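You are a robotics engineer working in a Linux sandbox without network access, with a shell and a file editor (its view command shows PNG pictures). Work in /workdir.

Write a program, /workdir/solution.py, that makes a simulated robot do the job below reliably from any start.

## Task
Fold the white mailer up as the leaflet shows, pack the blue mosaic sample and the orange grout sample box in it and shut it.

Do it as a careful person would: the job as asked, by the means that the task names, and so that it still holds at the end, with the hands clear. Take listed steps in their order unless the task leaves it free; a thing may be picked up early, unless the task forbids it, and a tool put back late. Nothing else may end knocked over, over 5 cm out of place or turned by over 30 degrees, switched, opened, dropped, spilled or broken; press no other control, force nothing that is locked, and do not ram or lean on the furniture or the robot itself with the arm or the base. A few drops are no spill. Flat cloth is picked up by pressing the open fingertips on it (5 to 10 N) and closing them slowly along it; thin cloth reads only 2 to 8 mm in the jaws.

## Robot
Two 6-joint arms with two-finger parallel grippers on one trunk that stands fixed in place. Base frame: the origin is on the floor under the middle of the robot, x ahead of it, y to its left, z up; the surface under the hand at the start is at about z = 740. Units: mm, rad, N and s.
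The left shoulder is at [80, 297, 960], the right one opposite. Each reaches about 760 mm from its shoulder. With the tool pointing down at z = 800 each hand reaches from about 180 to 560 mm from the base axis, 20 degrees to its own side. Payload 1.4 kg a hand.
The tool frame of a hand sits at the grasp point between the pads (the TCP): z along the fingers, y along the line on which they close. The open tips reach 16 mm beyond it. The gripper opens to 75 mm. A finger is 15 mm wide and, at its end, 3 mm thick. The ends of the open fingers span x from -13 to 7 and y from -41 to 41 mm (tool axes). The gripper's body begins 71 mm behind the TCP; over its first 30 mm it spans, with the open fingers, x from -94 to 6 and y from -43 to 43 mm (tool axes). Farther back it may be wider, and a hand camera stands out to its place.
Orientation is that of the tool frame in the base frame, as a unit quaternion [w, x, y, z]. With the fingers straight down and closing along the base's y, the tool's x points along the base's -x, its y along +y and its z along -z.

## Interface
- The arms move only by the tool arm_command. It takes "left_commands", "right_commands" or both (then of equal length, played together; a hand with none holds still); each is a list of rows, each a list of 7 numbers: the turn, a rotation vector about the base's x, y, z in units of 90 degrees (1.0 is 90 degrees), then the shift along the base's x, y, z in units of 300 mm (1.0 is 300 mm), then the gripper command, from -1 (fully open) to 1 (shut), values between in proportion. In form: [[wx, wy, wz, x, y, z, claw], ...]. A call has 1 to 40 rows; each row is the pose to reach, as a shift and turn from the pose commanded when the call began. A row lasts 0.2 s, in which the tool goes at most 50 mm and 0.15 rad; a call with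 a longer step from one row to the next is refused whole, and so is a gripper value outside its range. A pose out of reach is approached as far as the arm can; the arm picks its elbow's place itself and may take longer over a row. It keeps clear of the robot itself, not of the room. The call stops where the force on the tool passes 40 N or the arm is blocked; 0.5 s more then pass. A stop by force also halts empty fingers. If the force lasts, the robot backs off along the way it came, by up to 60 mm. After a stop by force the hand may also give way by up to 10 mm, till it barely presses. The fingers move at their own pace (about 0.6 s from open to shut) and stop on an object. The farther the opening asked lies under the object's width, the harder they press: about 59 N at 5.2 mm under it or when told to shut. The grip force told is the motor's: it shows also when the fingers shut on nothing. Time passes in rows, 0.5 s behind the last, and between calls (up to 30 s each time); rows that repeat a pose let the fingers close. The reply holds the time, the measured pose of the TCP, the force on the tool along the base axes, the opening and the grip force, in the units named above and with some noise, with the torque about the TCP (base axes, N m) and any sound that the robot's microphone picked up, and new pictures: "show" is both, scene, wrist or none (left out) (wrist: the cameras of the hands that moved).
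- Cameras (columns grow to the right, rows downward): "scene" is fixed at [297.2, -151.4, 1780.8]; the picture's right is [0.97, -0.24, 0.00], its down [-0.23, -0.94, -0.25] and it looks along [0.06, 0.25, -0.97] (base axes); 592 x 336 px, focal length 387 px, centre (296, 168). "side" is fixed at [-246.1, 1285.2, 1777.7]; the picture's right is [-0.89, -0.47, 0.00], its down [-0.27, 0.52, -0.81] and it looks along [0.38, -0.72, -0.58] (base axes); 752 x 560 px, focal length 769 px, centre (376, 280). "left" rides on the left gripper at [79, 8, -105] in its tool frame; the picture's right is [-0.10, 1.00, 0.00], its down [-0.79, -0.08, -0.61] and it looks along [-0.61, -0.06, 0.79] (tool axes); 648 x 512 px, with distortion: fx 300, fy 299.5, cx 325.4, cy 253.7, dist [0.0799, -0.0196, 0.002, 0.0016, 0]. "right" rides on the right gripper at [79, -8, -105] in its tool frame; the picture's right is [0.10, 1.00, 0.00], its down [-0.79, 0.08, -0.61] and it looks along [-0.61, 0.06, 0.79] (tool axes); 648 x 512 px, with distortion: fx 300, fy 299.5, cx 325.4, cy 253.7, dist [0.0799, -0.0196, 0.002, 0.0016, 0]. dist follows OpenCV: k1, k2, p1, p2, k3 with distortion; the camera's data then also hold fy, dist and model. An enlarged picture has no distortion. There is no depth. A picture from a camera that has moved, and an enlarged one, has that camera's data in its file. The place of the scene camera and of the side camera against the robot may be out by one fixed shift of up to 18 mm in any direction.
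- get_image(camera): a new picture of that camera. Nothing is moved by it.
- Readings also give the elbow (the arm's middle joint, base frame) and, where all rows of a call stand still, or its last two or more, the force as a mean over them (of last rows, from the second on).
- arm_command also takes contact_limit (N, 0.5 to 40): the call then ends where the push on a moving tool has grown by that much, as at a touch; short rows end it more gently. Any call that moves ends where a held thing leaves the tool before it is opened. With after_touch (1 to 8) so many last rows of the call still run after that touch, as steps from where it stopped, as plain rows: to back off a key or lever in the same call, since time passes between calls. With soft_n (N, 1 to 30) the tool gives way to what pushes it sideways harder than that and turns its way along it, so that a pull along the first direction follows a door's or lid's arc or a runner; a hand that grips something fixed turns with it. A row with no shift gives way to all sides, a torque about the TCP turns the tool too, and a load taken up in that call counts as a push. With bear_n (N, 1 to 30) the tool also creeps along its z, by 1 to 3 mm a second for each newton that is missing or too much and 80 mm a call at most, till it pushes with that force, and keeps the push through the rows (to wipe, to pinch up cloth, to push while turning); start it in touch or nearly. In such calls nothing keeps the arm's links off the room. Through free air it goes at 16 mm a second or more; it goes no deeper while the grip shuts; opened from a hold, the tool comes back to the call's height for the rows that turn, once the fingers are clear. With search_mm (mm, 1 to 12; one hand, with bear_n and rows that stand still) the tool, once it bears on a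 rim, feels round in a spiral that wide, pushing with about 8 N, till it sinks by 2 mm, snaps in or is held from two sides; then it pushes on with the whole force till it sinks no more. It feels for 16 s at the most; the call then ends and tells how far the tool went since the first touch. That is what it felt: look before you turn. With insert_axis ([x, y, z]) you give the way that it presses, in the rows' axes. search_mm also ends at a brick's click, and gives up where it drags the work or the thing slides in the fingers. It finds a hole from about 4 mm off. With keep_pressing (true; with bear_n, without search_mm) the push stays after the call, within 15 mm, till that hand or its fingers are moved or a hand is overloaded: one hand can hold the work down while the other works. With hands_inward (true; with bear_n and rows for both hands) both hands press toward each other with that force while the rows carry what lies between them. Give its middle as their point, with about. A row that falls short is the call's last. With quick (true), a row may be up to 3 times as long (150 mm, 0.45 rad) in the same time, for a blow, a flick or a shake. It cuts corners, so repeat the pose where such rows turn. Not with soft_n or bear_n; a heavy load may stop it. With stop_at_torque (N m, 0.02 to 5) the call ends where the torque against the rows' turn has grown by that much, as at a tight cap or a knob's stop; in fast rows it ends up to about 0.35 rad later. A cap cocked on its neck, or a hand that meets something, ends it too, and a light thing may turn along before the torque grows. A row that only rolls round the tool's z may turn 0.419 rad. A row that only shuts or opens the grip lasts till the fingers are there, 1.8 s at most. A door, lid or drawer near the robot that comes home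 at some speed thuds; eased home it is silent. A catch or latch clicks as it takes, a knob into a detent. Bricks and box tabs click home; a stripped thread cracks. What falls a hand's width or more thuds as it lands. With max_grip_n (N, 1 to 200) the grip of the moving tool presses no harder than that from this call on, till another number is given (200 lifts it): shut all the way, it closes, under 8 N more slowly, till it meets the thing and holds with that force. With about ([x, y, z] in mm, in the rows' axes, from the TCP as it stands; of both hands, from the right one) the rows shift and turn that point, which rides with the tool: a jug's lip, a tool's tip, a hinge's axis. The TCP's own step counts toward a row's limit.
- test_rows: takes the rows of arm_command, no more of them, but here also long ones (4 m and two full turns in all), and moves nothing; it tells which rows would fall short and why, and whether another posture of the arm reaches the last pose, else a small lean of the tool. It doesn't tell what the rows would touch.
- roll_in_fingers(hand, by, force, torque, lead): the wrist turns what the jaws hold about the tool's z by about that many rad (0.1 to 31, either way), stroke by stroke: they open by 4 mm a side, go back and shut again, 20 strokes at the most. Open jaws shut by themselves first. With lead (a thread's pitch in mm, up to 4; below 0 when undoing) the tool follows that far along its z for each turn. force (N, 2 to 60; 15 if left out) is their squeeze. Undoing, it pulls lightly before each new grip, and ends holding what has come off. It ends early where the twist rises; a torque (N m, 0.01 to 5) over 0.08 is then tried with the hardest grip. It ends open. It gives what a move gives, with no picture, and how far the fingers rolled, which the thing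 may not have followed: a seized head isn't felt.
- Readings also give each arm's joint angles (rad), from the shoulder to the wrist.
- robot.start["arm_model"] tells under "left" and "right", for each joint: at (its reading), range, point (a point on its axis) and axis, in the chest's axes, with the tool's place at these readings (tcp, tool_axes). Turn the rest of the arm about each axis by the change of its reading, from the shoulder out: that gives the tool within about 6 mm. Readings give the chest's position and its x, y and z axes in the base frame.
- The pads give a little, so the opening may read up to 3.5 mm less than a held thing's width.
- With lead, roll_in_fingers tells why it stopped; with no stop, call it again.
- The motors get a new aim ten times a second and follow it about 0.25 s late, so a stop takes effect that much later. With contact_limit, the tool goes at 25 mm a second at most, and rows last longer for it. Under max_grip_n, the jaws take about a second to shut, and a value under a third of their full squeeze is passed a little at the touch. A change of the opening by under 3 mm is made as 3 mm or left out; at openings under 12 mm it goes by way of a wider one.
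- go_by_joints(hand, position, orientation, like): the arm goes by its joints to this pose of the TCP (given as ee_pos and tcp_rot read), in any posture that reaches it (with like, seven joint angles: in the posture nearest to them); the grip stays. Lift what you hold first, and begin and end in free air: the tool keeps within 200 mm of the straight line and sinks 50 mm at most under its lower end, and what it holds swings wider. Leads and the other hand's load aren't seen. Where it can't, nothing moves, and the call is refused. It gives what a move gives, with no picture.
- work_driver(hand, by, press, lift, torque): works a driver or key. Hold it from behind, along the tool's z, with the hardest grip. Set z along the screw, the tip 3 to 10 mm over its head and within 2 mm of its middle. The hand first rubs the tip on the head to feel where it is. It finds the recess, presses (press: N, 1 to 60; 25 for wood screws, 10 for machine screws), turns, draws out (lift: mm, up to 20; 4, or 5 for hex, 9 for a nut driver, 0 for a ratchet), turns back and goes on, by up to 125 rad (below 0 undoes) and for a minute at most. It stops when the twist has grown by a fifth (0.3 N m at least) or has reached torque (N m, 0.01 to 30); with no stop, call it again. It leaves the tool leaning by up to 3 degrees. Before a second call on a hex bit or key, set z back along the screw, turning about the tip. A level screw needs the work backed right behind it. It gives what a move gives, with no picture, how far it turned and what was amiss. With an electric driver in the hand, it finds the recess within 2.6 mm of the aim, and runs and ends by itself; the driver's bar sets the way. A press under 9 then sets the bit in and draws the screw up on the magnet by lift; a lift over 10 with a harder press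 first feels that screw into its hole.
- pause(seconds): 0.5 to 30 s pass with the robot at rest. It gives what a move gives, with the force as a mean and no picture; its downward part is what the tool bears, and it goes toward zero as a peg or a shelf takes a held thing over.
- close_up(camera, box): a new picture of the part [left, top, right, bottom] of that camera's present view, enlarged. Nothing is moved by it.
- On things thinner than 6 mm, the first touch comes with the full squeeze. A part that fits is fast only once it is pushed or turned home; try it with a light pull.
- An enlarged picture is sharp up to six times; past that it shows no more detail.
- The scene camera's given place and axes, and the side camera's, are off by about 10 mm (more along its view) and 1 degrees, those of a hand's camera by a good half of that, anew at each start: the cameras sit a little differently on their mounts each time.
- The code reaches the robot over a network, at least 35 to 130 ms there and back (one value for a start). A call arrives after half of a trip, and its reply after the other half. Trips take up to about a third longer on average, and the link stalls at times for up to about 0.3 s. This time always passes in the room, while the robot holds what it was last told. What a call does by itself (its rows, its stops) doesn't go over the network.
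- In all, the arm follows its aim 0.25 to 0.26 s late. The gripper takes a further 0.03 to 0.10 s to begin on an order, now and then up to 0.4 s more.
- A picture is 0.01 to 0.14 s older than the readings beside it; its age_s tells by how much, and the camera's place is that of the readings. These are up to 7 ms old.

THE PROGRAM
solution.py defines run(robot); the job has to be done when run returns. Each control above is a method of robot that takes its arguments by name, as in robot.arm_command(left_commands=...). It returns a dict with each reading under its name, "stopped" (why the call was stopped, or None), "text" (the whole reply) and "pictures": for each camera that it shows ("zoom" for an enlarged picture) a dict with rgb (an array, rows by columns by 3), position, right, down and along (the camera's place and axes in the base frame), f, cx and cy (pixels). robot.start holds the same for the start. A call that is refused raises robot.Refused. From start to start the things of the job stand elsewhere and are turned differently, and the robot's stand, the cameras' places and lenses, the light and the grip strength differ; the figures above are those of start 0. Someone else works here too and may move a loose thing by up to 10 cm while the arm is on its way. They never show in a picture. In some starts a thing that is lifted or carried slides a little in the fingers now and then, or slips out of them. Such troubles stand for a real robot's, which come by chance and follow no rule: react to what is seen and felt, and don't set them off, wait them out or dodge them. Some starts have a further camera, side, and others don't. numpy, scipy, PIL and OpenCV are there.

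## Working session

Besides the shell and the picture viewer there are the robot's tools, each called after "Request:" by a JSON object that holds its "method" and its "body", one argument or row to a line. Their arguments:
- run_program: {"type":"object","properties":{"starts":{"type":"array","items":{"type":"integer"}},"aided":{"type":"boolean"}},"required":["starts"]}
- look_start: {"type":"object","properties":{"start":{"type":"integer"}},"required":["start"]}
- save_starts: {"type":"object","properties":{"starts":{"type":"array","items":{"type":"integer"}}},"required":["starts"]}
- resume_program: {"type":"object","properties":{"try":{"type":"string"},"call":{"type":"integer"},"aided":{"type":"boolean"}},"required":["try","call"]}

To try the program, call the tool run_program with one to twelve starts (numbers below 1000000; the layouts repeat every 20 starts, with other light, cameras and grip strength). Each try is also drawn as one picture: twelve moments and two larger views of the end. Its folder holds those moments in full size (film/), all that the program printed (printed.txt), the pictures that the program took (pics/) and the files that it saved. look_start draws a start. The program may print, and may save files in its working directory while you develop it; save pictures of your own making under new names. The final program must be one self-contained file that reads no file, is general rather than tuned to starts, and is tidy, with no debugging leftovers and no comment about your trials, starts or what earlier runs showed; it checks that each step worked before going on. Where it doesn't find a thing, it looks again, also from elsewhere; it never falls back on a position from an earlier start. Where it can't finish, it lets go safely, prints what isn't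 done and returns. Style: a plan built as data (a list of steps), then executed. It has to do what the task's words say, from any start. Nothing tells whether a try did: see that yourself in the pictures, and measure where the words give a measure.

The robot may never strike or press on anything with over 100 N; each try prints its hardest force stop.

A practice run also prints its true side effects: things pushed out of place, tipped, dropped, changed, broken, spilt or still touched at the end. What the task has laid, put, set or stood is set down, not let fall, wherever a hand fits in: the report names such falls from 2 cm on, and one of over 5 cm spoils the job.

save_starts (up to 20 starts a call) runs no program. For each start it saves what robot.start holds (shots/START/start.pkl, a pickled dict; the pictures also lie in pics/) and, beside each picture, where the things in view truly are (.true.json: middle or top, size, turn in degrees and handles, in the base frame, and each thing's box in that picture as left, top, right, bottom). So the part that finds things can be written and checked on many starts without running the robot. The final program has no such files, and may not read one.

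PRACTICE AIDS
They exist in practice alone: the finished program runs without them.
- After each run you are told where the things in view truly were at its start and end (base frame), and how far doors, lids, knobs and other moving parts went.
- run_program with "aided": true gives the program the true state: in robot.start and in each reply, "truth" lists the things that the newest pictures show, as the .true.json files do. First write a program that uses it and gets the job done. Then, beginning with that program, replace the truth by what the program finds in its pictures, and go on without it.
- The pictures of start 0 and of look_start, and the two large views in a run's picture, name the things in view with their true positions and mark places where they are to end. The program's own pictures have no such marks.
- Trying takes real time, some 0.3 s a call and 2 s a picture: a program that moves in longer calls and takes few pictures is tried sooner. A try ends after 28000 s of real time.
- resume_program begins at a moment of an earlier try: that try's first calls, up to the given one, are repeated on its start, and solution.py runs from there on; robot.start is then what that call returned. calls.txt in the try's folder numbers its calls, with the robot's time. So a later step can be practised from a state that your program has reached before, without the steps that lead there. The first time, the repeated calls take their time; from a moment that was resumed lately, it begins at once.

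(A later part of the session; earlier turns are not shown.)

```bash
cd /workdir/dev; cat core.py vis.py rig.py box.py
```

```text
import math
import re
from collections import namedtuple
from contextlib import suppress
from itertools import product
import numpy as np
import cv2
from scipy.ndimage import map_coordinates
from scipy.spatial.distance import cdist
from scipy.spatial.transform import Rotation

# ---------------------------------------------------------------- geometry

def vec(*a):
    return np.array(a, float)


def unit(v):
    v = np.asarray(v, float)
    return v / np.linalg.norm(v)


def cross(a, b):
    return vec(a[1] * b[2] - a[2] * b[1], a[2] * b[0] - a[0] * b[2], a[0] * b[1] - a[1] * b[0])


def rot(w):
    return cv2.Rodrigues(np.asarray(w, float))[0]


def rotvec(R):
    return Rotation.from_matrix(R).as_rotvec()


def rx(deg):
    return rot([math.radians(deg), 0, 0])


def ry(deg):
    return rot([0, math.radians(deg), 0])


def rz(deg):
    return rot([0, 0, math.radians(deg)])


def sind(deg):
    return math.sin(math.radians(deg))


def cosd(deg):
    return math.cos(math.radians(deg))


def frame(z, x):
    """Tool axes with the fingers along z and the camera's side toward x."""
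    z = unit(z)
    x = unit(np.asarray(x, float) - z * np.dot(x, z))
    return np.column_stack([x, cross(z, x), z])


# ---------------------------------------------------------------- the arms

TIP = 16.0
TABLE = 740.0
SHOULDER = {"left": vec(60, 300, 960), "right": vec(60, -300, 960)}
Q_MIN = vec(-2.58, -1.535, 0.40, -1.535, -1.535, -2.059)
Q_MAX = vec(2.58, 2.059, 3.054, 1.535, 1.535, 2.059)
FLANGE = np.array([[0, 0, 1.0], [0, 1, 0], [-1, 0, 0]])
STIFFNESS = vec(80, 80, 80, 10, 10, 10)
DEAD_BAND = vec(0.0045, 0.014, 0.011, 0.009, 0.009, 0.007)
SAG = vec(0, -0.003, 0, -0.002, -0.001, 0)


def chain(side, q):
    """Fingertip, tool axes, and each joint's point and axis."""
    R = rot([0, 0, q[0]])
    across = R[:, 1]
    shoulder = SHOULDER[side] + 20 * R[:, 0]
    elbow = shoulder + R @ rot([0, q[1], 0]) @ vec(0, 0, 264)
    wrist = elbow + R @ rot([0, q[1] + q[2] - math.pi / 2, 0]) @ vec(245, 0, 60)
    R = R @ rot([0, q[1] + q[2] + q[3] - math.pi / 2, 0])
    centre, yaw_axis = wrist + 74 * R[:, 0], R[:, 2]
    R = R @ rot([0, 0, q[4]]) @ rot([q[5], 0, 0]) @ FLANGE
    points = np.array([SHOULDER[side], shoulder, elbow, wrist, centre, centre])
    axes = np.array([vec(0, 0, 1), across, across, across, yaw_axis, R[:, 2]])
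    return centre + R @ vec(44, 0, 166.3 + TIP), R, points, axes


def solve(side, tip, R):
    """Joint angles that put the fingertip there, or None."""
    w = tip - R @ vec(44, 0, 166.3 + TIP) - SHOULDER[side]
    q1 = math.atan2(w[1], w[0])
    local = rot([0, 0, -q1]) @ R
    q5 = math.asin(np.clip(local[1, 2], -1, 1))
    pitch = math.atan2(-local[2, 2], local[0, 2])
    r, h = math.hypot(w[0], w[1]) - 20 - 74 * math.cos(pitch), w[2] + 74 * math.sin(pitch)
    fore = math.hypot(245, 60)
    c = (r * r + h * h - 264 ** 2 - fore ** 2) / (2 * 264 * fore)
    if abs(c) > 1:
        return None
    bend = math.acos(c)
    q2 = math.atan2(r, h) - math.atan2(fore * math.sin(bend), 264 + fore * math.cos(bend))
    q3 = bend + math.atan2(60, 245)
    q4 = (pitch - q2 - q3 + 1.5 * math.pi) % (2 * math.pi) - math.pi
    roll = (rot([0, pitch, 0]) @ rot([0, 0, q5])).T @ local @ FLANGE.T
    return vec(q1, q2, q3, q4, q5, math.atan2(roll[2, 1], roll[1, 1]))


def slack(q):
    """How far (rad) a posture is from the nearest joint limit."""
    return -9.0 if q is None else min((q - Q_MIN).min(), (Q_MAX - q).min())


def jacobian(side, q):
    tip, _, points, axes = chain(side, q)
    return np.vstack([np.cross(axes, tip - points).T, axes.T])


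def gravity_torque(side, q):
    tip, R, P, A = chain(side, q)
    centres = np.array([(P[1] + P[2]) / 2, (P[2] + P[3]) / 2, (P[3] + P[4]) / 2, P[4], tip + R @ vec(-40, 0, -100)])
    weights = vec(1.47, 0.98, 0.47, 0.4, 0.72) * 9.81e-3
    torque = np.zeros(6)
    for j in range(1, 6):
        arm = weights[j - 1:] @ (centres[j - 1:] - P[j])
        torque[j] = arm[0] * A[j][1] - arm[1] * A[j][0]
    return torque


# ---------------------------------------------------------------- cameras

def axes_of(pic):
    return Rotation.from_matrix(np.column_stack([pic["right"], pic["down"], pic["along"]])).as_matrix()


def project(pic, Q):
    """Pixels of points given in the camera's frame."""
    z = np.maximum(Q[..., 2], 1e-3)
    x, y = Q[..., 0] / z, Q[..., 1] / z
    if "dist" in pic:
        k1, k2, p1, p2, k3 = pic["dist"]
        r2 = np.minimum(x * x + y * y, 2.5)
        d = 1 + k1 * r2 + k2 * r2 ** 2 + k3 * r2 ** 3
        x, y = x * d + 2 * p1 * x * y + p2 * (r2 + 2 * x * x), y * d + p1 * (r2 + 2 * y * y) + 2 * p2 * x * y
    return np.stack([pic["cx"] + pic["f"] * x, pic["cy"] + pic.get("fy", pic["f"]) * y], -1)


def rays(pic, uv):
    K = np.array([[pic["f"], 0, pic["cx"]], [0, pic.get("fy", pic["f"]), pic["cy"]], [0, 0, 1.0]])
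    xy = cv2.undistortPoints(np.asarray(uv, float).reshape(-1, 1, 2), K, np.array(pic.get("dist", [0] * 5), float))
    return np.column_stack([xy.reshape(-1, 2), np.ones(len(xy))])


def sample(image, uv, order=1):
    return map_coordinates(image, [uv[..., 1] - 0.5, uv[..., 0] - 0.5], order=order, mode="nearest")


# ---------------------------------------------------------------- the hands

WIDE = 75.0
ERROR_PRIOR = vec(*[0] * 12, 0.6e-3, 1e-3, 10e-3, 3e-3, 0, 0, 0, 0, -0.006)
ERROR_SIGMA = vec(0.02, 0.02, 0.02, 0.05, 0.05, 0.06, 6, 6, 6, 0.008, 0.008, 0.008,
                  0.5e-3, 1e-3, 3e-3, 3e-3, 2, 2, 1.5, 0.003, 0.003)
PLAY = vec(0.0025, 0.0006, 0, 0, 0.0012, 0.001)
FLEX = vec(0.06, 0.06, 0.07, 0.08, 0.06, 0.06)


def rows_between(side, q0, q1):
    """How many rows a straight way in the joints needs."""
    fastest = 0
    poses = [chain(side, q0 + (q1 - q0) * t)[:2] for t in np.linspace(0, 1, 9 if np.abs(q1 - q0).max() > 0.1 else 2)]
    for (p0, R0), (p1, R1) in zip(poses, poses[1:]):
        shift = np.linalg.norm(p1 - p0 - TIP * (R1 - R0)[:, 2])
        fastest = max(fastest, shift / 44, np.linalg.norm(rotvec(R1 @ R0.T)) / 0.135)
    return max(1, math.ceil(fastest * (len(poses) - 1)))


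class Hand:
    """One arm: its readings, what it was last told, and how its readings err."""

    def __init__(self, side, start):
        self.side = side
        self.error = ERROR_PRIOR.copy()
        self.read(start)
        self.aim = self.q.copy()
        self.way = np.zeros(6)
        self.jaws = min(self.gap, WIDE)
        self.push = np.zeros(6)
        self.goal = self.pose()
        self.pic, (tip, R, _, _) = start["pictures"][side], chain(side, self.q)
        self.mount = R.T @ (self.pic["position"] - tip), R.T @ axes_of(self.pic)

    def read(self, reply):
        j, s = reply[self.side + "_joint angles"], (-1 if self.side == "left" else 1)
        q = vec(s * j[0], j[1], j[3], j[4], -s * (j[5] - math.pi / 2), s * j[6])
        self.q = q
        self.gap = reply[self.side + "_finger_gap"]
        self.grip = reply[self.side + "_grip_force"]
        self.force = np.array(reply[self.side + "_ft_force"], float)

    def drift(self, q, error):
        return error[:6] + vec(0, *error[12:16], 0) * gravity_torque(self.side, q)

    def model(self, q, give, error):
        """True fingertip pose for these motor angles."""
        tip, R, _, _ = chain(self.side, q + self.drift(q, error) - give)
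        tilt, foot = rot([*error[19:21], 0]), SHOULDER[self.side]
        return foot + error[16:19] + tilt @ (tip - foot), tilt @ R

    def lean(self):
        """How far the links trail their motors, by play and by bending under a push."""
        lag = self.aim - self.q
        return PLAY * np.tanh(lag / 0.003) + FLEX * (lag - np.clip(lag, SAG - DEAD_BAND, SAG + DEAD_BAND))

    def pose(self):
        return self.model(self.q, self.lean(), self.error)

    def felt(self):
        """The force with which the fingertip pushes, as the joints' lag shows it."""
        A = jacobian(self.side, self.q)[:3].T / 1000 / (STIFFNESS * DEAD_BAND)[:, None]
        return np.linalg.solve(A.T @ A + 0.01 * np.eye(3), A.T @ ((self.aim - self.q - SAG) / DEAD_BAND))

    def is_free(self):
        return not self.push.any() and (self.grip < 2 or self.gap < 0.8)

    def lens(self, error):
        return self.mount[0] + error[6:9], rot(error[9:12]) @ self.mount[1]

    def camera(self):
        (tip, R), (p, C) = self.pose(), self.lens(self.error)
        return tip + R @ p, R @ C

    def posture(self, tip, R):
        """Motor angles for a true fingertip pose, or None."""
        tilt, foot = rot([*self.error[19:21], 0]), SHOULDER[self.side]
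        q = solve(self.side, foot + tilt.T @ (tip - foot - self.error[16:19]), tilt.T @ R)
        return None if q is None else q - self.drift(q, self.error)

    def rows(self, aims):
        """Rows of an arm command for a list of (joint aim, jaws)."""
        (p0, R0, _, _), rows = chain(self.side, self.aim), []
        for q, jaws in aims:
            p, R, _, _ = chain(self.side, q)
            shift = p - p0 - TIP * (R - R0)[:, 2]
            rows.append(np.r_[rotvec(R @ R0.T) / (math.pi / 2), shift / 300, np.clip(1 - 2 * jaws / WIDE, -1, 1)].tolist())
        return rows


class Trouble(Exception):
    pass


class Rig:
    """Both hands, moved along true fingertip paths in spite of soft, sticky joints."""

    def __init__(self, robot):
        self.robot = robot
        self.reply, self.clicks = robot.start, 0
        self.hands = {side: Hand(side, robot.start) for side in SHOULDER}

    def call(self, name, **args):
        try:
            self.reply = getattr(self.robot, name)(**args)
        except self.robot.Refused as refusal:
            raise Trouble("a call was refused: %s" % refusal)
        self.clicks += sum(line.count("click") for line in self.reply["text"].splitlines() if line.startswith("heard"))
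        if "left_ee_pos" in self.reply:
            for hand in self.hands.values():
                hand.read(self.reply)
        return self.reply

    def send(self, aims, tries=5, **options):
        """Plays lists of (joint aim, jaws), one list for each moving hand; card that slides off a finger does not end them."""
        count = max(len(a) for a in aims.values())
        aims = {s: a + [a[-1]] * (count - len(a)) for s, a in aims.items()}
        steps = {s: [] for s in aims}
        last = {s: self.hands[s].aim for s in aims}
        for k in range(count):
            parts = max(rows_between(s, last[s], a[k][0]) for s, a in aims.items())
            for s, a in aims.items():
                steps[s] += [(last[s] + (a[k][0] - last[s]) * (i + 1) / parts, a[k][1]) for i in range(parts)]
                last[s] = a[k][0]
        total = len(next(iter(steps.values())))
        for first in range(0, total, 40):
            args = {s + "_commands": self.hands[s].rows(a[first:first + 40]) for s, a in steps.items()}
            reply = self.call("arm_command", **args, **(options if first + 40 >= total else {}))
            halted = reply["stopped"] or ("short" in reply["text"] and reply["text"])
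            for s, a in steps.items():
                hand = self.hands[s]
                hand.aim, hand.jaws = a[first:first + 40][-1]
                if halted:
                    hand.aim = hand.q.copy()
            if halted and "left the tool" in halted and tries:
                row = re.search(r"row (\d+)", reply["text"])
                done = min(first + int(row[1]) - 1, total - 1) if row else first
                return self.send({s: a[done:] for s, a in steps.items()}, tries - 1, **options)
            if halted:
                for s in steps:
                    self.hands[s].goal, self.hands[s].push = self.hands[s].pose(), np.zeros(6)
                raise Trouble("the arm was stopped: " + halted)

    def aims_along(self, side, stops, step=30.0, turn=7.0):
        """Joint aims through stops (tip, axes, jaws, push); None keeps the last value."""
        hand = self.hands[side]
        (tip0, R0), jaws, push0 = hand.goal, hand.jaws, hand.push
        q0, out = hand.q, []
        for stop in stops:
            tip, R, jaws, push = [b if a is None else a for a, b in zip([*stop, None, None, None], (tip0, R0, jaws, push0))]
            push, w = np.r_[push, 0, 0, 0, 0, 0][:6], rotvec(R @ R0.T)
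            n = max(1, math.ceil(np.linalg.norm(tip - tip0) / step), math.ceil(math.degrees(np.linalg.norm(w)) / turn),
                    math.ceil(np.linalg.norm((push - push0)[:3]) / 4))
            for t in np.arange(1, n + 1) / n:
                q = hand.posture(tip0 + t * (tip - tip0), rot(t * w) @ R0)
                if slack(q) < 0:
                    raise Trouble("the %s hand cannot reach %s" % (side, np.round(tip)))
                hand.way = np.clip(hand.way + (q - q0) / 0.0015, -1, 1)
                free = q + SAG + (DEAD_BAND + PLAY) * hand.way
                lead = jacobian(side, q).T @ (push0 + t * (push - push0)) / 1000 * (1 + FLEX) / STIFFNESS
                while np.abs(lead).max() > 0.01 and trunk_room(arm_balls(side, free + lead, jaws), 27).min() < 0:
                    lead *= 0.9
                out.append((np.clip(free + lead, Q_MIN, Q_MAX), jaws))
                q0 = q
            tip0, R0, push0 = tip, R, push
        hand.goal, hand.push = (tip0, R0), push0
        return out

    def move(self, paths, step=30.0, turn=7.0, rest=1, **options):
        aims = {s: self.aims_along(s, stops, step, turn) for s, stops in paths.items()}
        self.send({s: a + [a[-1]] * rest for s, a in aims.items()}, **options)

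    def swing(self, side, postures, jaws=None, **options):
        """Goes by the joints through these postures, in free air."""
        hand, aims = self.hands[side], []
        for q0, q in zip([hand.q, *postures], postures):
            hand.way = np.clip((q - q0) / 0.0015, -1, 1)
            aims.append((q + SAG + DEAD_BAND * hand.way, hand.jaws if jaws is None else jaws))
        hand.goal, hand.push = hand.model(postures[-1], PLAY * hand.way, hand.error), np.zeros(6)
        self.send({side: aims + aims[-1:]}, **options)

    def settle(self, *sides, within=1.2, tries=3):
        """Trims the aim of free hands till their tips stand at the goal."""
        for _ in range(tries):
            aims = {}
            for s in sides:
                hand = self.hands[s]
                if np.linalg.norm(hand.pose()[0] - hand.goal[0]) < within:
                    continue
                miss = hand.posture(*hand.goal) - hand.posture(*hand.pose())
                way = np.sign(miss) * (np.abs(miss) * np.linalg.norm(jacobian(s, hand.q)[:3], axis=0) > 0.4)
                lead = way * np.maximum(way * (hand.aim - hand.q), 0.8 * DEAD_BAND + way * SAG)
                hand.way = np.where(way == 0, hand.way, way)
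                aims[s] = [(np.clip(np.where(way == 0, hand.aim, hand.q + miss + lead), Q_MIN, Q_MAX), hand.jaws)] * 2
            if not aims:
                return
            self.send(aims)

    def track(self, side, stops, most=8.0, **options):
        """Goes through the stops one by one, and pushes harder, by most newtons at most, where the tip falls behind."""
        hand, extra = self.hands[side], np.zeros(6)
        for tip, R, jaws, push in stops:
            self.move({side: [(tip, R, jaws, np.r_[push, 0, 0, 0][:6] + extra)]}, **{"rest": 0, **options})
            J = jacobian(side, hand.q)[:3]
            extra[:3] += np.linalg.solve(J / STIFFNESS @ J.T / 1000 + 0.8 * np.eye(3), hand.goal[0] - hand.pose()[0])
            extra *= most / max(most, np.linalg.norm(extra))
            self.peek("track %s" % np.round(extra[:3], 1), side)  #dev

    def anchor(self, side):
        """Takes the place where the hand stands as its goal."""
        hand = self.hands[side]
        hand.goal, hand.way = hand.pose(), np.zeros(6)

    def touch(self, side, way, far, force=5.0, step=1.5):
        """Feels along way till the tip meets something; returns whether it did."""
        hand = self.hands[side]
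        start, R = hand.goal
        for k in range(1, int(far / step) + 1):
            before = hand.pose()[0]
            self.move({side: [(start + way * step * k, R)]}, rest=0)
            if k > 1 and hand.felt() @ way > force and (hand.pose()[0] - before) @ way < 0.5 * step:
                self.anchor(side)
                return True
        return False


# ---------------------------------------------------------------- the mailer as hinged panels

def mailer_panels():
    """name: (parent, a point of its crease, the way from the crease to its far edge, outline on the flat blank)."""
    def band(a, b, half):
        return [(a, -half), (b, -half), (b, half), (a, half)]

    panels = {"floor": (None, (0, 0), (1, 0), band(-64, 64, 103)),
              "front": ("floor", (-64, 0), (-1, 0), band(-126.7, -64, 100)),
              "back": ("floor", (64, 0), (1, 0), band(64, 127, 100)),
              "lid": ("back", (127, 0), (1, 0), band(127, 251, 92)),
              "flap": ("lid", (251, 0), (1, 0), [(251, -87.5), (296, -87.5), (309.5, -73), (309.5, 73), (296, 87.5), (251, 87.5)])}
    ear = [(67.3, 100), (125, 100), (122.5, 135), (110.2, 159.5), (67.3, 159.5)]
    wing = [(129.5, 92), (245, 92), (227.5, 146), (183, 146), (165.8, 136.3), (147.5, 122.6), (135.2, 109.5)]
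    for side, s in (("left", 1), ("right", -1)):
        for name, parent, crease, outline in (
                ("front ear", "front", 100, [(-x, y) for x, y in ear]), ("back ear", "back", 100, ear), ("wing", "lid", 92, wing),
                ("outer", "floor", 103, [(-65.5, 103), (65.5, 103), (65.5, 166), (-65.5, 166)]),
                ("top", side + " outer", 166, [(-62, 166), (62, 166), (62, 173), (-62, 173)]),
                ("inner", side + " top", 173, [(-61.5, 173), (61.5, 173), (58.2, 233.6), (-58.2, 233.6)])):
            panels[side + " " + name] = (parent, (0, s * crease), (0, s), [(x, s * y) for x, y in outline])
    return panels


PANELS = mailer_panels()
CARD = 3.0
UP, DOWN = vec(0, 0, 1), vec(0, 0, -1)


def folded(angles):
    """Each panel's turn and shift from the flat blank, in the mailer's frame."""
    frames = {"floor": (np.eye(3), np.zeros(3))}
    for name, (parent, point, way, _) in PANELS.items():
        if parent:
            R0, t0 = frames[parent]
            R, p = rot(cross(vec(*way, 0), UP) * math.radians(angles.get(name, 0))), vec(*point, 1.5)
            frames[name] = R0 @ R, t0 + R0 @ (p - R @ p)
    return frames


def half_planes(outline):
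    P = np.array(outline, float)
    N = (np.roll(P, -1, 0) - P)[:, ::-1] * [1, -1]
    N *= np.sign(((P - P.mean(0)) * N).sum(1))[:, None] / np.linalg.norm(N, axis=1)[:, None]
    return N, (N * P).sum(1)


BORDERS = {name: half_planes(panel[3]) for name, panel in PANELS.items()}


def panel_distance(name, frame_, points):
    Q = (points - frame_[1]) @ frame_[0]
    N, d = BORDERS[name]
    beside, above = (Q[:, :2] @ N.T - d).max(1), np.abs(Q[:, 2] - 1.5) - 1.5
    return np.hypot(np.maximum(beside, 0), np.maximum(above, 0)) + np.minimum(np.maximum(beside, above), 0)


# ---------------------------------------------------------------- the robot as balls

def beads(a, b, radius, count):
    return np.column_stack([np.linspace(a, b, count), np.full(count, radius)])


def finger_balls():
    balls = []
    for depth in (1.5, 4, 7, 10, 14, 18, 23, 28, 34, 41, 49, 58, 68):
        r = np.interp(depth, (0, 16, 36, 56, 66), (3, 6, 12, 22, 27)) / 2
        back = np.interp(depth, (0, 16, 36, 51, 66), (-6, -20, -41, -58, -96))
        balls.append(beads((back + r, r, -depth), (6 - r, r, -depth), r, math.ceil((6 - back) / r / 1.7)))
    return np.vstack(balls)


FINGER = finger_balls()
PALM = np.vstack([beads((-82, y, -96), (-6, y, -96), 14, 5) for y in (-30, -10, 10, 30)]
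                 + [beads((-44, 0, -125), (-44, 0, -200), 29, 5), beads((0, 0, -134), (65, 0, -134), 7, 6)])


def fingers(gap):
    finger = FINGER + [0, gap / 2, 0, 0]
    return np.vstack([finger, finger * [1, -1, 1, 1]])


def arm_balls(side, q, gap):
    """Balls (x, y, z, radius) that fill the hand and the arm; the two fingers come first."""
    tip, R, P, A = chain(side, q)
    tool = np.vstack([fingers(gap), PALM, [85, 8 if side == "left" else -8, -134, 22]])
    tool[:, :3] = tip + tool[:, :3] @ R.T
    return np.vstack([tool, beads(P[4] - 20 * A[4], P[4] + 65 * A[4], 30, 5),
                      beads(P[3], 0.6 * P[3] + 0.4 * P[4] + 40 * A[4], 32, 3), beads(P[3], P[2], 32, 9)])


def block_distance(points, low, high):
    d = np.maximum(vec(*low) - points, points - vec(*high))
    return np.linalg.norm(np.maximum(d, 0), axis=1) + np.minimum(d.max(1), 0)


def trunk_room(balls, wrist=15):
    return block_distance(balls[:, :3], (-100, -450, 795), (160, 450, 860)) - balls[:, 3] - np.where(balls[:, 3] < 30, 15, wrist)


class Mailer:
    """Where the mailer lies (x, y, heading), how far each crease is folded, and how far its left side is tilted up."""

    def __init__(self, place, angles=(), tilt=0.0):
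        self.place, self.angles, self.tilt = np.array(place, float), {**dict.fromkeys(PANELS, 0.0), **dict(angles)}, tilt

    def but(self, angles=(), **changes):
        return Mailer(**{**vars(self), **changes, "angles": {**self.angles, **dict(angles)}})

    def way(self, *v):
        return rz(self.place[2]) @ vec(*v)

    def at(self, *p):
        return vec(*self.place[:2], TABLE) + self.way(*p)

    def locate(self, point):
        return (point - self.at(0, 0, 0)) @ rz(self.place[2])

    def axes(self, x, y, spin):
        """Tool axes: the wrist leans x degrees toward the lid and y to the left; the camera is turned by spin from the lid's side."""
        return rz(self.place[2]) @ ry(x) @ rx(-y) @ frame(DOWN, (cosd(spin), sind(spin), 0))

    def frames(self):
        B, T, edge = rz(self.place[2]), rx(self.tilt), vec(0, -103 * np.sign(self.tilt), 1.5)
        return {name: (B @ T @ R, self.at(*(edge + T @ (t - edge)))) for name, (R, t) in folded(self.angles).items()}


class Crease:
    """Places and tool axes round a panel's crease; angles count from the panel lying flat."""

    def __init__(self, mailer, name):
        parent, point, way, outline = PANELS[name]
        R, t = mailer.frames()[parent]
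        self.width = ((np.array(outline) - point) @ way).max()
        self.stiffness = np.ptp(np.array(outline) @ np.abs(way[::-1])) * 0.0218
        self.origin, self.out, self.up = R @ vec(*point, 1.5) + t, R @ vec(*way, 0), R[:, 2]
        self.along = R @ vec(abs(way[1]), abs(way[0]), 0)

    def ray(self, angle):
        return self.out * cosd(angle) + self.up * sind(angle)

    def at(self, along, radius, angle=0, above=0):
        return self.origin + along * self.along + radius * self.ray(angle) + above * self.ray(angle + 90)

    def axes(self, roll, lean, flip):
        """Jaws across the crease: square to a panel at the angle roll, leaning along the crease."""
        y, z = flip * self.ray(roll), -cosd(lean) * self.ray(roll + 90) - sind(lean) * self.along
        return np.column_stack([cross(y, z), y, z])

    def locate(self, point):
        d = point - self.origin
        return d @ self.along, d @ self.out, d @ self.up

    def angle_of(self, way):
        return (math.degrees(math.atan2(way @ self.up, way @ self.out)) + 90) % 360 - 90
```

```bash
cd /workdir/dev; cat job.py eyes.py
```

```text
# ---------------------------------------------------------------- moving among the things

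OTHER = {"left": "right", "right": "left"}
SIGN = {"left": 1, "right": -1, "back": 1, "front": -1}
PARK = {"left": vec(0.9, -0.1, 1.5, 1.3, 0, 0), "right": vec(-0.9, -0.1, 1.5, 1.3, 0, 0)}
DEPTH = np.r_[-FINGER[:, 2], -FINGER[:, 2], np.full(len(PALM) + 18, 200.0)]
NO_PUSH = np.zeros(6)


def wrench(*loads):
    """The push of forces that act at offsets from the middle of the fingertips."""
    return np.r_[sum(f for _, f in loads), sum(cross(r, f) for r, f in loads)]


class Mover(Rig):
    """The robot with what it knows of the things on the table and of what its hands hold."""

    def __init__(self, robot):
        super().__init__(robot)
        self.mailer, self.samples, self.leaflet, self.board = Mailer((370, 130, 0)), {}, math.inf, None
        self.held = self.flap_hold = self.load = None
        self.dice = np.random.default_rng(0)

    def balls(self, side, q=None, jaws=None):
        hand = self.hands[side]
        q = hand.q if q is None else q
        return arm_balls(side, q + hand.drift(q, hand.error), hand.gap if jaws is None else jaws)

    def rooms(self, side, q, jaws, frames, other, touching=()):
        """The room that each ball of an arm has to each thing."""
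        balls = self.balls(side, q, jaws)
        P, r = balls[:, :3], balls[:, 3]
        rooms = {"table": P[:, 2] - TABLE - r,
                 "trunk": trunk_room(balls),
                 "leaflet": (self.leaflet - P[:, 0]) * 0.8 + (P[:, 2] - TABLE) * 0.6 - r}
        if self.board is not None:
            rooms["samples"] = block_distance(P, self.board - (90, 70, 50), self.board + (90, 70, 0)) - r
        if other is not None:
            rooms["other arm"] = (cdist(P, other[:, :3]) - other[:, 3]).min(1) - r - 15
        rooms.update({name: panel_distance(name, frame_, P) - r for name, frame_ in frames.items()})
        return {name: room + 1000 * (DEPTH < 200) if name in touching else room for name, room in rooms.items()}

    def margin(self, side, tip, R, jaws, mailer, touching=(), other=None):
        """How safely a hand can work in this pose, in mm; parts near the fingertips need less room."""
        q = self.hands[side].posture(tip, R)
        if slack(q) < 0:
            return -100 + 100 * max(slack(q), -1), "reach"
        scale, deep = np.clip(80 / DEPTH, 1, 4), DEPTH > 12
        rooms = self.rooms(side, q, jaws, mailer.frames(), other, touching)
        bend = math.pi + math.atan2(60, 245) - q[2], q[2] - 0.6
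        return min((100 * min(slack(q), *bend), "reach"), *(((room * scale)[deep].min(), name) for name, room in rooms.items()))

    def choose(self, side, options, poses, touching=(), enough=18):
        """The first option whose poses (tip, axes, jaws, mailer) leave enough room, else the roomiest."""
        best, other = (-1e9, None, None), self.balls(OTHER[side])
        for option in options:
            worst = (1e9, None)
            for pose in poses(*option):
                worst = min(worst, self.margin(side, *pose, touching, other))
                if worst[0] <= best[0]:
                    break
            if worst[0] > best[0]:
                best = (*worst, option)
            if best[0] >= enough:
                break
        if best[0] < -6:
            raise Trouble("the %s hand has no room to work (%s)" % (side, best[1]))
        self.chosen = best  #dev
        return best[2]

    def route(self, side, goal, jaws):
        """Postures that lead to the goal through free air."""
        hand, frames, other = self.hands[side], self.mailer.frames(), self.balls(OTHER[side])
        reach = vec(450, 450, 400, 260, 190, 110)

        def room(q):
            return min(r.min() for r in self.rooms(side, q, jaws, frames, other).values())

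        def length(a, b):
            return np.linalg.norm((b - a) * reach)

        ends = [(q, room(q) - 2) for q in (hand.q, goal)]

        def free(a, b, wanted):
            t, total = 0.0, length(a, b) + 1e-6
            while t < 1:
                q = a + t * (b - a)
                spare = room(q) - min(wanted, *(r + 0.03 * length(q, end) for end, r in ends))
                if spare < 0:
                    return False
                t += max(8, 0.8 * spare) / total
            return True

        for wanted in (28, 18, 10):
            if free(hand.q, goal, wanted):
                return [goal]
            shares, spreads = self.dice.uniform(-0.1, 1.1, (260, 1)), self.dice.uniform(0.1, 0.7, (260, 1))
            vias = hand.q + shares * (goal - hand.q) + spreads * (self.dice.normal(size=(260, 6)) * 0.6 + (0, -0.4, -0.5, 0, 0, 0))
            vias = sorted(np.clip(vias, Q_MIN + 0.15, Q_MAX - 0.15), key=lambda q: length(hand.q, q) + length(q, goal))
            firsts, lasts = [], []
            for q in (q for q in vias if q[2] > 0.7 and room(q) > wanted):
                first, last = free(hand.q, q, wanted), free(q, goal, wanted)
                if first and last:
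                    return [q, goal]
                for way in [[q, b] for b in lasts[:6] if first] + [[a, q] for a in firsts[:6] if last]:
                    if free(*way, wanted):
                        return way + [goal]
                firsts, lasts = firsts + [q] * first, lasts + [q] * last
        raise Trouble("the %s hand finds no free way" % side)

    def fly(self, side, tip, R, jaws, **options):
        q = self.hands[side].posture(tip, R)
        if slack(q) < 0:
            raise Trouble("the %s hand cannot reach %s" % (side, np.round(tip)))
        self.swing(side, self.route(side, q, max(jaws, self.hands[side].gap)), jaws, **options)
        self.hands[side].goal = tip, R

    def is_parked(self, side):
        return np.abs(self.hands[side].q - PARK[side]).max() < 0.1

    def park(self, side):
        if not self.is_parked(side):
            self.swing(side, self.route(side, PARK[side], self.hands[side].gap))

    def go(self, side, *stops, **options):
        self.move({side: stops}, **options)

    def wait(self, seconds):
        self.call("pause", seconds=seconds)

    def let_go(self, side, jaws, back):
        """Opens the jaws where they stand and draws the hand back by that vector."""
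        self.anchor(side)
        self.go(side, (None, None, jaws, NO_PUSH), rest=2)
        hand = self.hands[side]
        tip, R = hand.goal
        ends = [(tip + back, rot(share * cross(R[:, 2], DOWN)) @ R) for share in (0, 0.15, 0.3, 0.5)]
        self.go(side, next((end for end in ends if slack(hand.posture(*end)) > 0.03), (tip + back / 3, R)), step=20, rest=0)

    def withdraw(self, side):
        """Takes the hand off whatever it touches and parks it; a sample in it is set down first."""
        hand = self.hands[side]
        if self.load and self.load[0] == side and not hand.is_free():
            self.anchor(side)
            self.touch(side, DOWN, 150, step=3)
        rooms = self.rooms(side, hand.q, hand.gap, self.mailer.frames(), None)
        if not hand.is_free() or min(room.min() for room in rooms.values()) < 15:
            self.let_go(side, min(hand.gap + 14 * (hand.gap > 0.8), WIDE), 70 * unit(0.5 * UP - hand.pose()[1][:, 2]))
        self.forget(side)
        self.park(side)

    def forget(self, side):
        """Notes that this hand holds nothing any more."""
        self.held, self.flap_hold, self.load = (None if hold and hold[0] == side else hold for hold in (self.held, self.flap_hold, self.load))

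    def carry(self, side, name):
        """Notes how the hand holds a wall, so that its readings tell where the mailer is."""
        (tip, R), (F, t) = self.hands[side].pose(), self.mailer.frames()[name]
        self.held = side, name, R.T @ F, R.T @ (t - tip)

    def feel(self):
        """Updates the mailer's place from the hand that holds it."""
        side, name, F, t = self.held
        tip, R = self.hands[side].pose()
        _, point, way, _ = PANELS[name]
        F, t, hinge, along = R @ F, tip + R @ t, vec(*point, 1.5), cross(UP, vec(*way, 0))
        heading = math.degrees(math.atan2(cross(along, F @ along)[2], along @ F @ along))
        place = vec(*(F @ hinge + t - rz(heading) @ hinge)[:2], heading)
        angle = Crease(Mailer(place), name).angle_of(F @ vec(*way, 0))
        self.mailer = self.mailer.but({name: angle} if name == "front" else {}, place=place)
        return self.mailer

    def holding(self, mailer, press=0.0):
        """The holding hand's stop for that state of the mailer, bearing on the wall's foot with press."""
        _, name, F0, t0 = self.held
        (F, t), crease = mailer.frames()[name], Crease(mailer, name)
        R = F @ F0.T
        tip = t - R @ t0
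        spring = cross(crease.out, UP) * crease.stiffness * 40 * (name == "front")
        return tip, R, None, wrench((crease.at(0.7 * crease.locate(tip)[0], 0) - tip, press * DOWN)) + np.r_[0, 0, 0, spring]


# ---------------------------------------------------------------- looking

class Bench(Mover):
    """Keeps what is known of the things up to date from the pictures."""

    def __init__(self, robot):
        super().__init__(robot)
        self.cameras = {name: pic for name, pic in robot.start["pictures"].items() if name not in SHOULDER}
        self.corrections, self.attempt = {}, 0

    def covers(self, own=None):
        return np.vstack([cover(s, h.q + h.drift(h.q, h.error), h.gap, 2 if s == own else 7) for s, h in self.hands.items()])

    def view(self, name, pic):
        """A picture just taken by that camera, as a view."""
        if name in SHOULDER:
            return View(pic, *self.hands[name].camera(), self.covers(name), 1.2)
        shift, turn = self.corrections.get(name, (0, np.eye(3)))
        return View(pic, pic["position"] + shift, turn @ axes_of(pic), self.covers(), 2 if name in self.corrections else 4)

    def wrist_view(self, side):
        return self.view(side, self.call("get_image", camera=side)["pictures"][side])

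    def fixed_view(self, name, point, span):
        """An enlarged view that takes in so many mm round the point."""
        whole = self.view(name, self.cameras[name])
        half = whole.size / 2 * min(1, whole.pic["f"] * span / np.linalg.norm(point - whole.eye) / whole.size.min())
        middle = np.clip(whole.pixels(point), half, whole.size - half)
        box = [int(v) for v in (*(middle - half), *(middle + half))]
        return self.view(name, self.call("close_up", camera=name, box=box)["pictures"]["zoom"])

    def vantage(self, side, target, rate, far=265):
        """Takes a free hand to where its camera has the view of the target that rate(view) likes best."""
        hand, other, options = self.hands[side], self.balls(OTHER[side]), []
        offset, lens = hand.lens(hand.error)
        for around, slant, roll, share in self.dice.uniform((0, 0, 0, 0.85), (360, 45, 360, 1.15), (600, 4)):
            way = rz(around) @ ry(slant) @ UP
            eye, R = target + way * far * share, frame(-way, (cosd(roll), sind(roll), 0)) @ ry(14.5)
            tip = eye - R @ offset
            if len(options) < 25 and R[2, 2] < -0.6 and self.margin(side, tip, R, hand.gap, self.mailer, (), other)[0] > 22:
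                q = hand.posture(tip, R)
                balls = np.vstack([cover(side, q + hand.drift(q, hand.error), hand.gap, 2), other])
                options.append((rate(View(hand.pic, eye, R @ lens, balls, 1.2)), tip, R))
        if not options:
            raise Trouble("the %s hand finds no place to look from" % side)
        self.fly(side, *max(options, key=lambda option: option[0])[1:], hand.gap)
        return self.wrist_view(side)

    def inspect(self, side, fit, limits):
        """A view from where the doubts that are too great shrink most."""
        def rate(view):
            _, _, _, J = BLANK.leverage(view, fit.state)
            information = fit.information + BLANK.information(view, J, np.full(len(J), 0.3))[0]
            return -(np.diag(np.linalg.inv(information)) / limits ** 2).sum()

        return self.vantage(side, mailer_of(fit.state).at(15, 0, 60), rate)

    def look(self, expect=(), moved=4.0, visits=(0, 2), rivals=()):
        """Finds the mailer anew; expect holds the likely angles of the creases that were just worked, rivals other such sets.

        A free hand goes to look from nearby while the pictures leave a doubt; visits are the least and the most times for that."""
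        known = self.feel() if self.held else self.mailer
        limits = vec(2.5, 2.5, 1, *[4.5 if name in expect else math.inf for name in NAMES[1:]])
        free = sorted((side for side, hand in self.hands.items() if hand.is_free()), key=self.is_parked)
        views = [self.fixed_view(name, self.mailer.at(40, 0, 70), 480) for name in self.corrections]
        views += [self.wrist_view(side) for side in free + ([self.load[0]] if self.load else []) if not self.is_parked(side)]
        for visit in range(visits[1] + 1):
            fit = max((BLANK.explain(views, state_of(known.but(angles)), moved, angles) for angles in (expect, *rivals)), key=lambda fit: fit.merit)
            if not free or visit == visits[1] or (visit >= visits[0] and fit.seen(least=40) and (fit.doubt < limits).all()):
                break
            views.append(self.inspect(free[0], fit, limits))
        self.looked(views, state_of(known.but(expect)), moved, expect, fit)  #dev
        self.mailer = mailer_of(fit.state) if fit.seen(least=25) else known.but(expect)
        if self.held:
            self.carry(*self.held[:2])
        elif free and visits[1] and not fit.seen(least=25):
            raise Trouble("the mailer is not seen")

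    def approach(self, side, tip, R, jaws, **options):
        """Flies to a pose by the mailer and makes sure that it still lies where it was."""
        self.fly(side, tip, R, jaws, **options)
        if not self.held:
            before = self.mailer.place
            self.look(visits=(0, 0))
            if np.linalg.norm((self.mailer.place - before) * (1, 1, 2)) > 12:
                raise Trouble("the mailer has been moved")

    def seek_sample(self, side, name, middle):
        """Seeks a sample round that point, and then farther off."""
        kind = SAMPLES[name]
        kind.screen = self.mailer
        for shift in (0, 0, -150, 150):
            target = middle + vec(0, shift, 0)
            views = [self.vantage(side, target, lambda view: -np.linalg.norm((view.eye - target)[:2]), 340)]
            fit = kind.search(views + [self.fixed_view(camera, target, 450) for camera in self.corrections], target)
            self.spotted(name, views, target, fit)  #dev
            if fit.seen(least=45, share=0.6):
                self.samples[name] = fit.state
                return
        raise Trouble("the %s is not seen" % name)

    def spot_sample(self, side, name, prior):
        """Where the hand's camera shows a sample that should be near the prior; or None."""
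        kind, view = SAMPLES[name], self.wrist_view(side)
        kind.screen = self.mailer
        fit = kind.fit([view], prior, 15, 8)
        self.spotted(name, [view], prior, fit)  #dev
        return fit.state if fit.seen(least=18, share=0.5) else None


# ---------------------------------------------------------------- getting to know the scene

def blank_in(view, near, moved):
    """Where the flat blank seems to lie in this view; or None."""
    fit = BLANK.fit([view], state_of(Mailer(near)), moved)
    return fit.state[:3] if fit.seen(least=60, share=0.5) else None


def find_blank(bench):
    """Seeks the blank with the fixed cameras, then with the hands' cameras."""
    middle = bench.mailer.at(0, 0, 0)
    for name in [*bench.cameras, *SHOULDER]:
        if name in SHOULDER:
            view = bench.vantage(name, middle, lambda view: -np.linalg.norm((view.eye - middle)[:2]), 380)
            bench.park(name)
        else:
            view = bench.fixed_view(name, middle, 900)
        place = blank_in(view, bench.mailer.place, 90)
        if place is not None:
            return place
    raise Trouble("the flat mailer is not seen")


def pose_over_blank(bench, side):
    """A pose, chosen by chance, from which the hand's camera sees much of the blank."""
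    mailer, (offset, lens) = bench.mailer, bench.hands[side].mount
    for x, y, z, pitch, lean, roll in bench.dice.uniform((-90, -130, 65, -40, -35, -100), (90, 130, 125, 25, 35, 100), (3000, 6)):
        tip = mailer.at(x, y, z)
        bearing = math.degrees(math.atan2(*(tip - SHOULDER[side])[1::-1]))
        R = rz(bearing) @ ry(pitch) @ rx(lean) @ rz(roll) @ frame(DOWN, (-1, 0, 0))
        eye, along = tip + R @ offset, R @ lens[:, 2]
        hit = mailer.locate(eye + along * (TABLE - eye[2]) / along[2])
        if along[2] < -0.65 and abs(hit[1]) < 150 and -90 < hit[0] < 200 and bench.margin(side, tip, R, WIDE, mailer)[0] > 15:
            return tip, R
    raise Trouble("the %s hand cannot get over the blank" % side)


def calibrate(bench, _):
    """Finds the blank and learns from its outline how the arms' readings and the cameras' places err."""
    for side in SHOULDER:
        bench.park(side)
    first = find_blank(bench)
    bench.mailer, bench.corrections = Mailer(first), {}
    if math.isinf(bench.leaflet):
        bench.leaflet = max(bench.mailer.at(319, y, 0)[0] for y in (-80, 80))
    shots, watched = {}, blank_in(bench.fixed_view("scene", bench.mailer.at(90, 0, 0), 620), first, 20)
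    for side in ("right", "left"):
        for _ in range(20):
            bench.fly(side, *pose_over_blank(bench, side), WIDE)
            check = watched is not None and BLANK.fit([bench.fixed_view("scene", bench.mailer.at(90, 0, 0), 620)], state_of(Mailer(watched)), 3)
            if check and check.sought.sum() > 60 and (not check.seen(share=0.4) or np.abs(check.state[:3] - watched).max() > 5):
                raise Trouble("the blank has been moved")
            view = bench.wrist_view(side)
            view.doubt = 8
            seeming = BLANK.home_in([view], state_of(bench.mailer), 60 if len(shots.get(side, ())) < 3 else 20, 8)
            shot = shot_of(bench.hands[side], view.pic, seeming)
            if shot:
                shots.setdefault(side, []).append(shot)
                bench.mailer = Mailer(adjust(bench, shots, bench.mailer.place))
            bench.shot(side, shot, check)  #dev
            if len(shots.get(side, ())) == 8:
                break
        else:
            raise Trouble("the %s camera does not see the blank" % side)
        bench.park(side)
    bench.leaflet += bench.mailer.place[0] - first[0]
    for name in bench.cameras:
        view = bench.fixed_view(name, bench.mailer.at(90, 0, 0), 620)
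        seeming = blank_in(view, bench.mailer.place, 25)
        if seeming is not None:
            bench.corrections[name] = correction(view.pic, seeming, bench.mailer.place)
    bench.look()


def find_samples(bench, side):
    for name in SAMPLES:
        bench.seek_sample(side, name, vec(380, 190 * SIGN[side], TABLE + 10))
    bench.board = np.mean([state[[0, 1, 3]] for state in bench.samples.values()], 0) + 20 * UP
```

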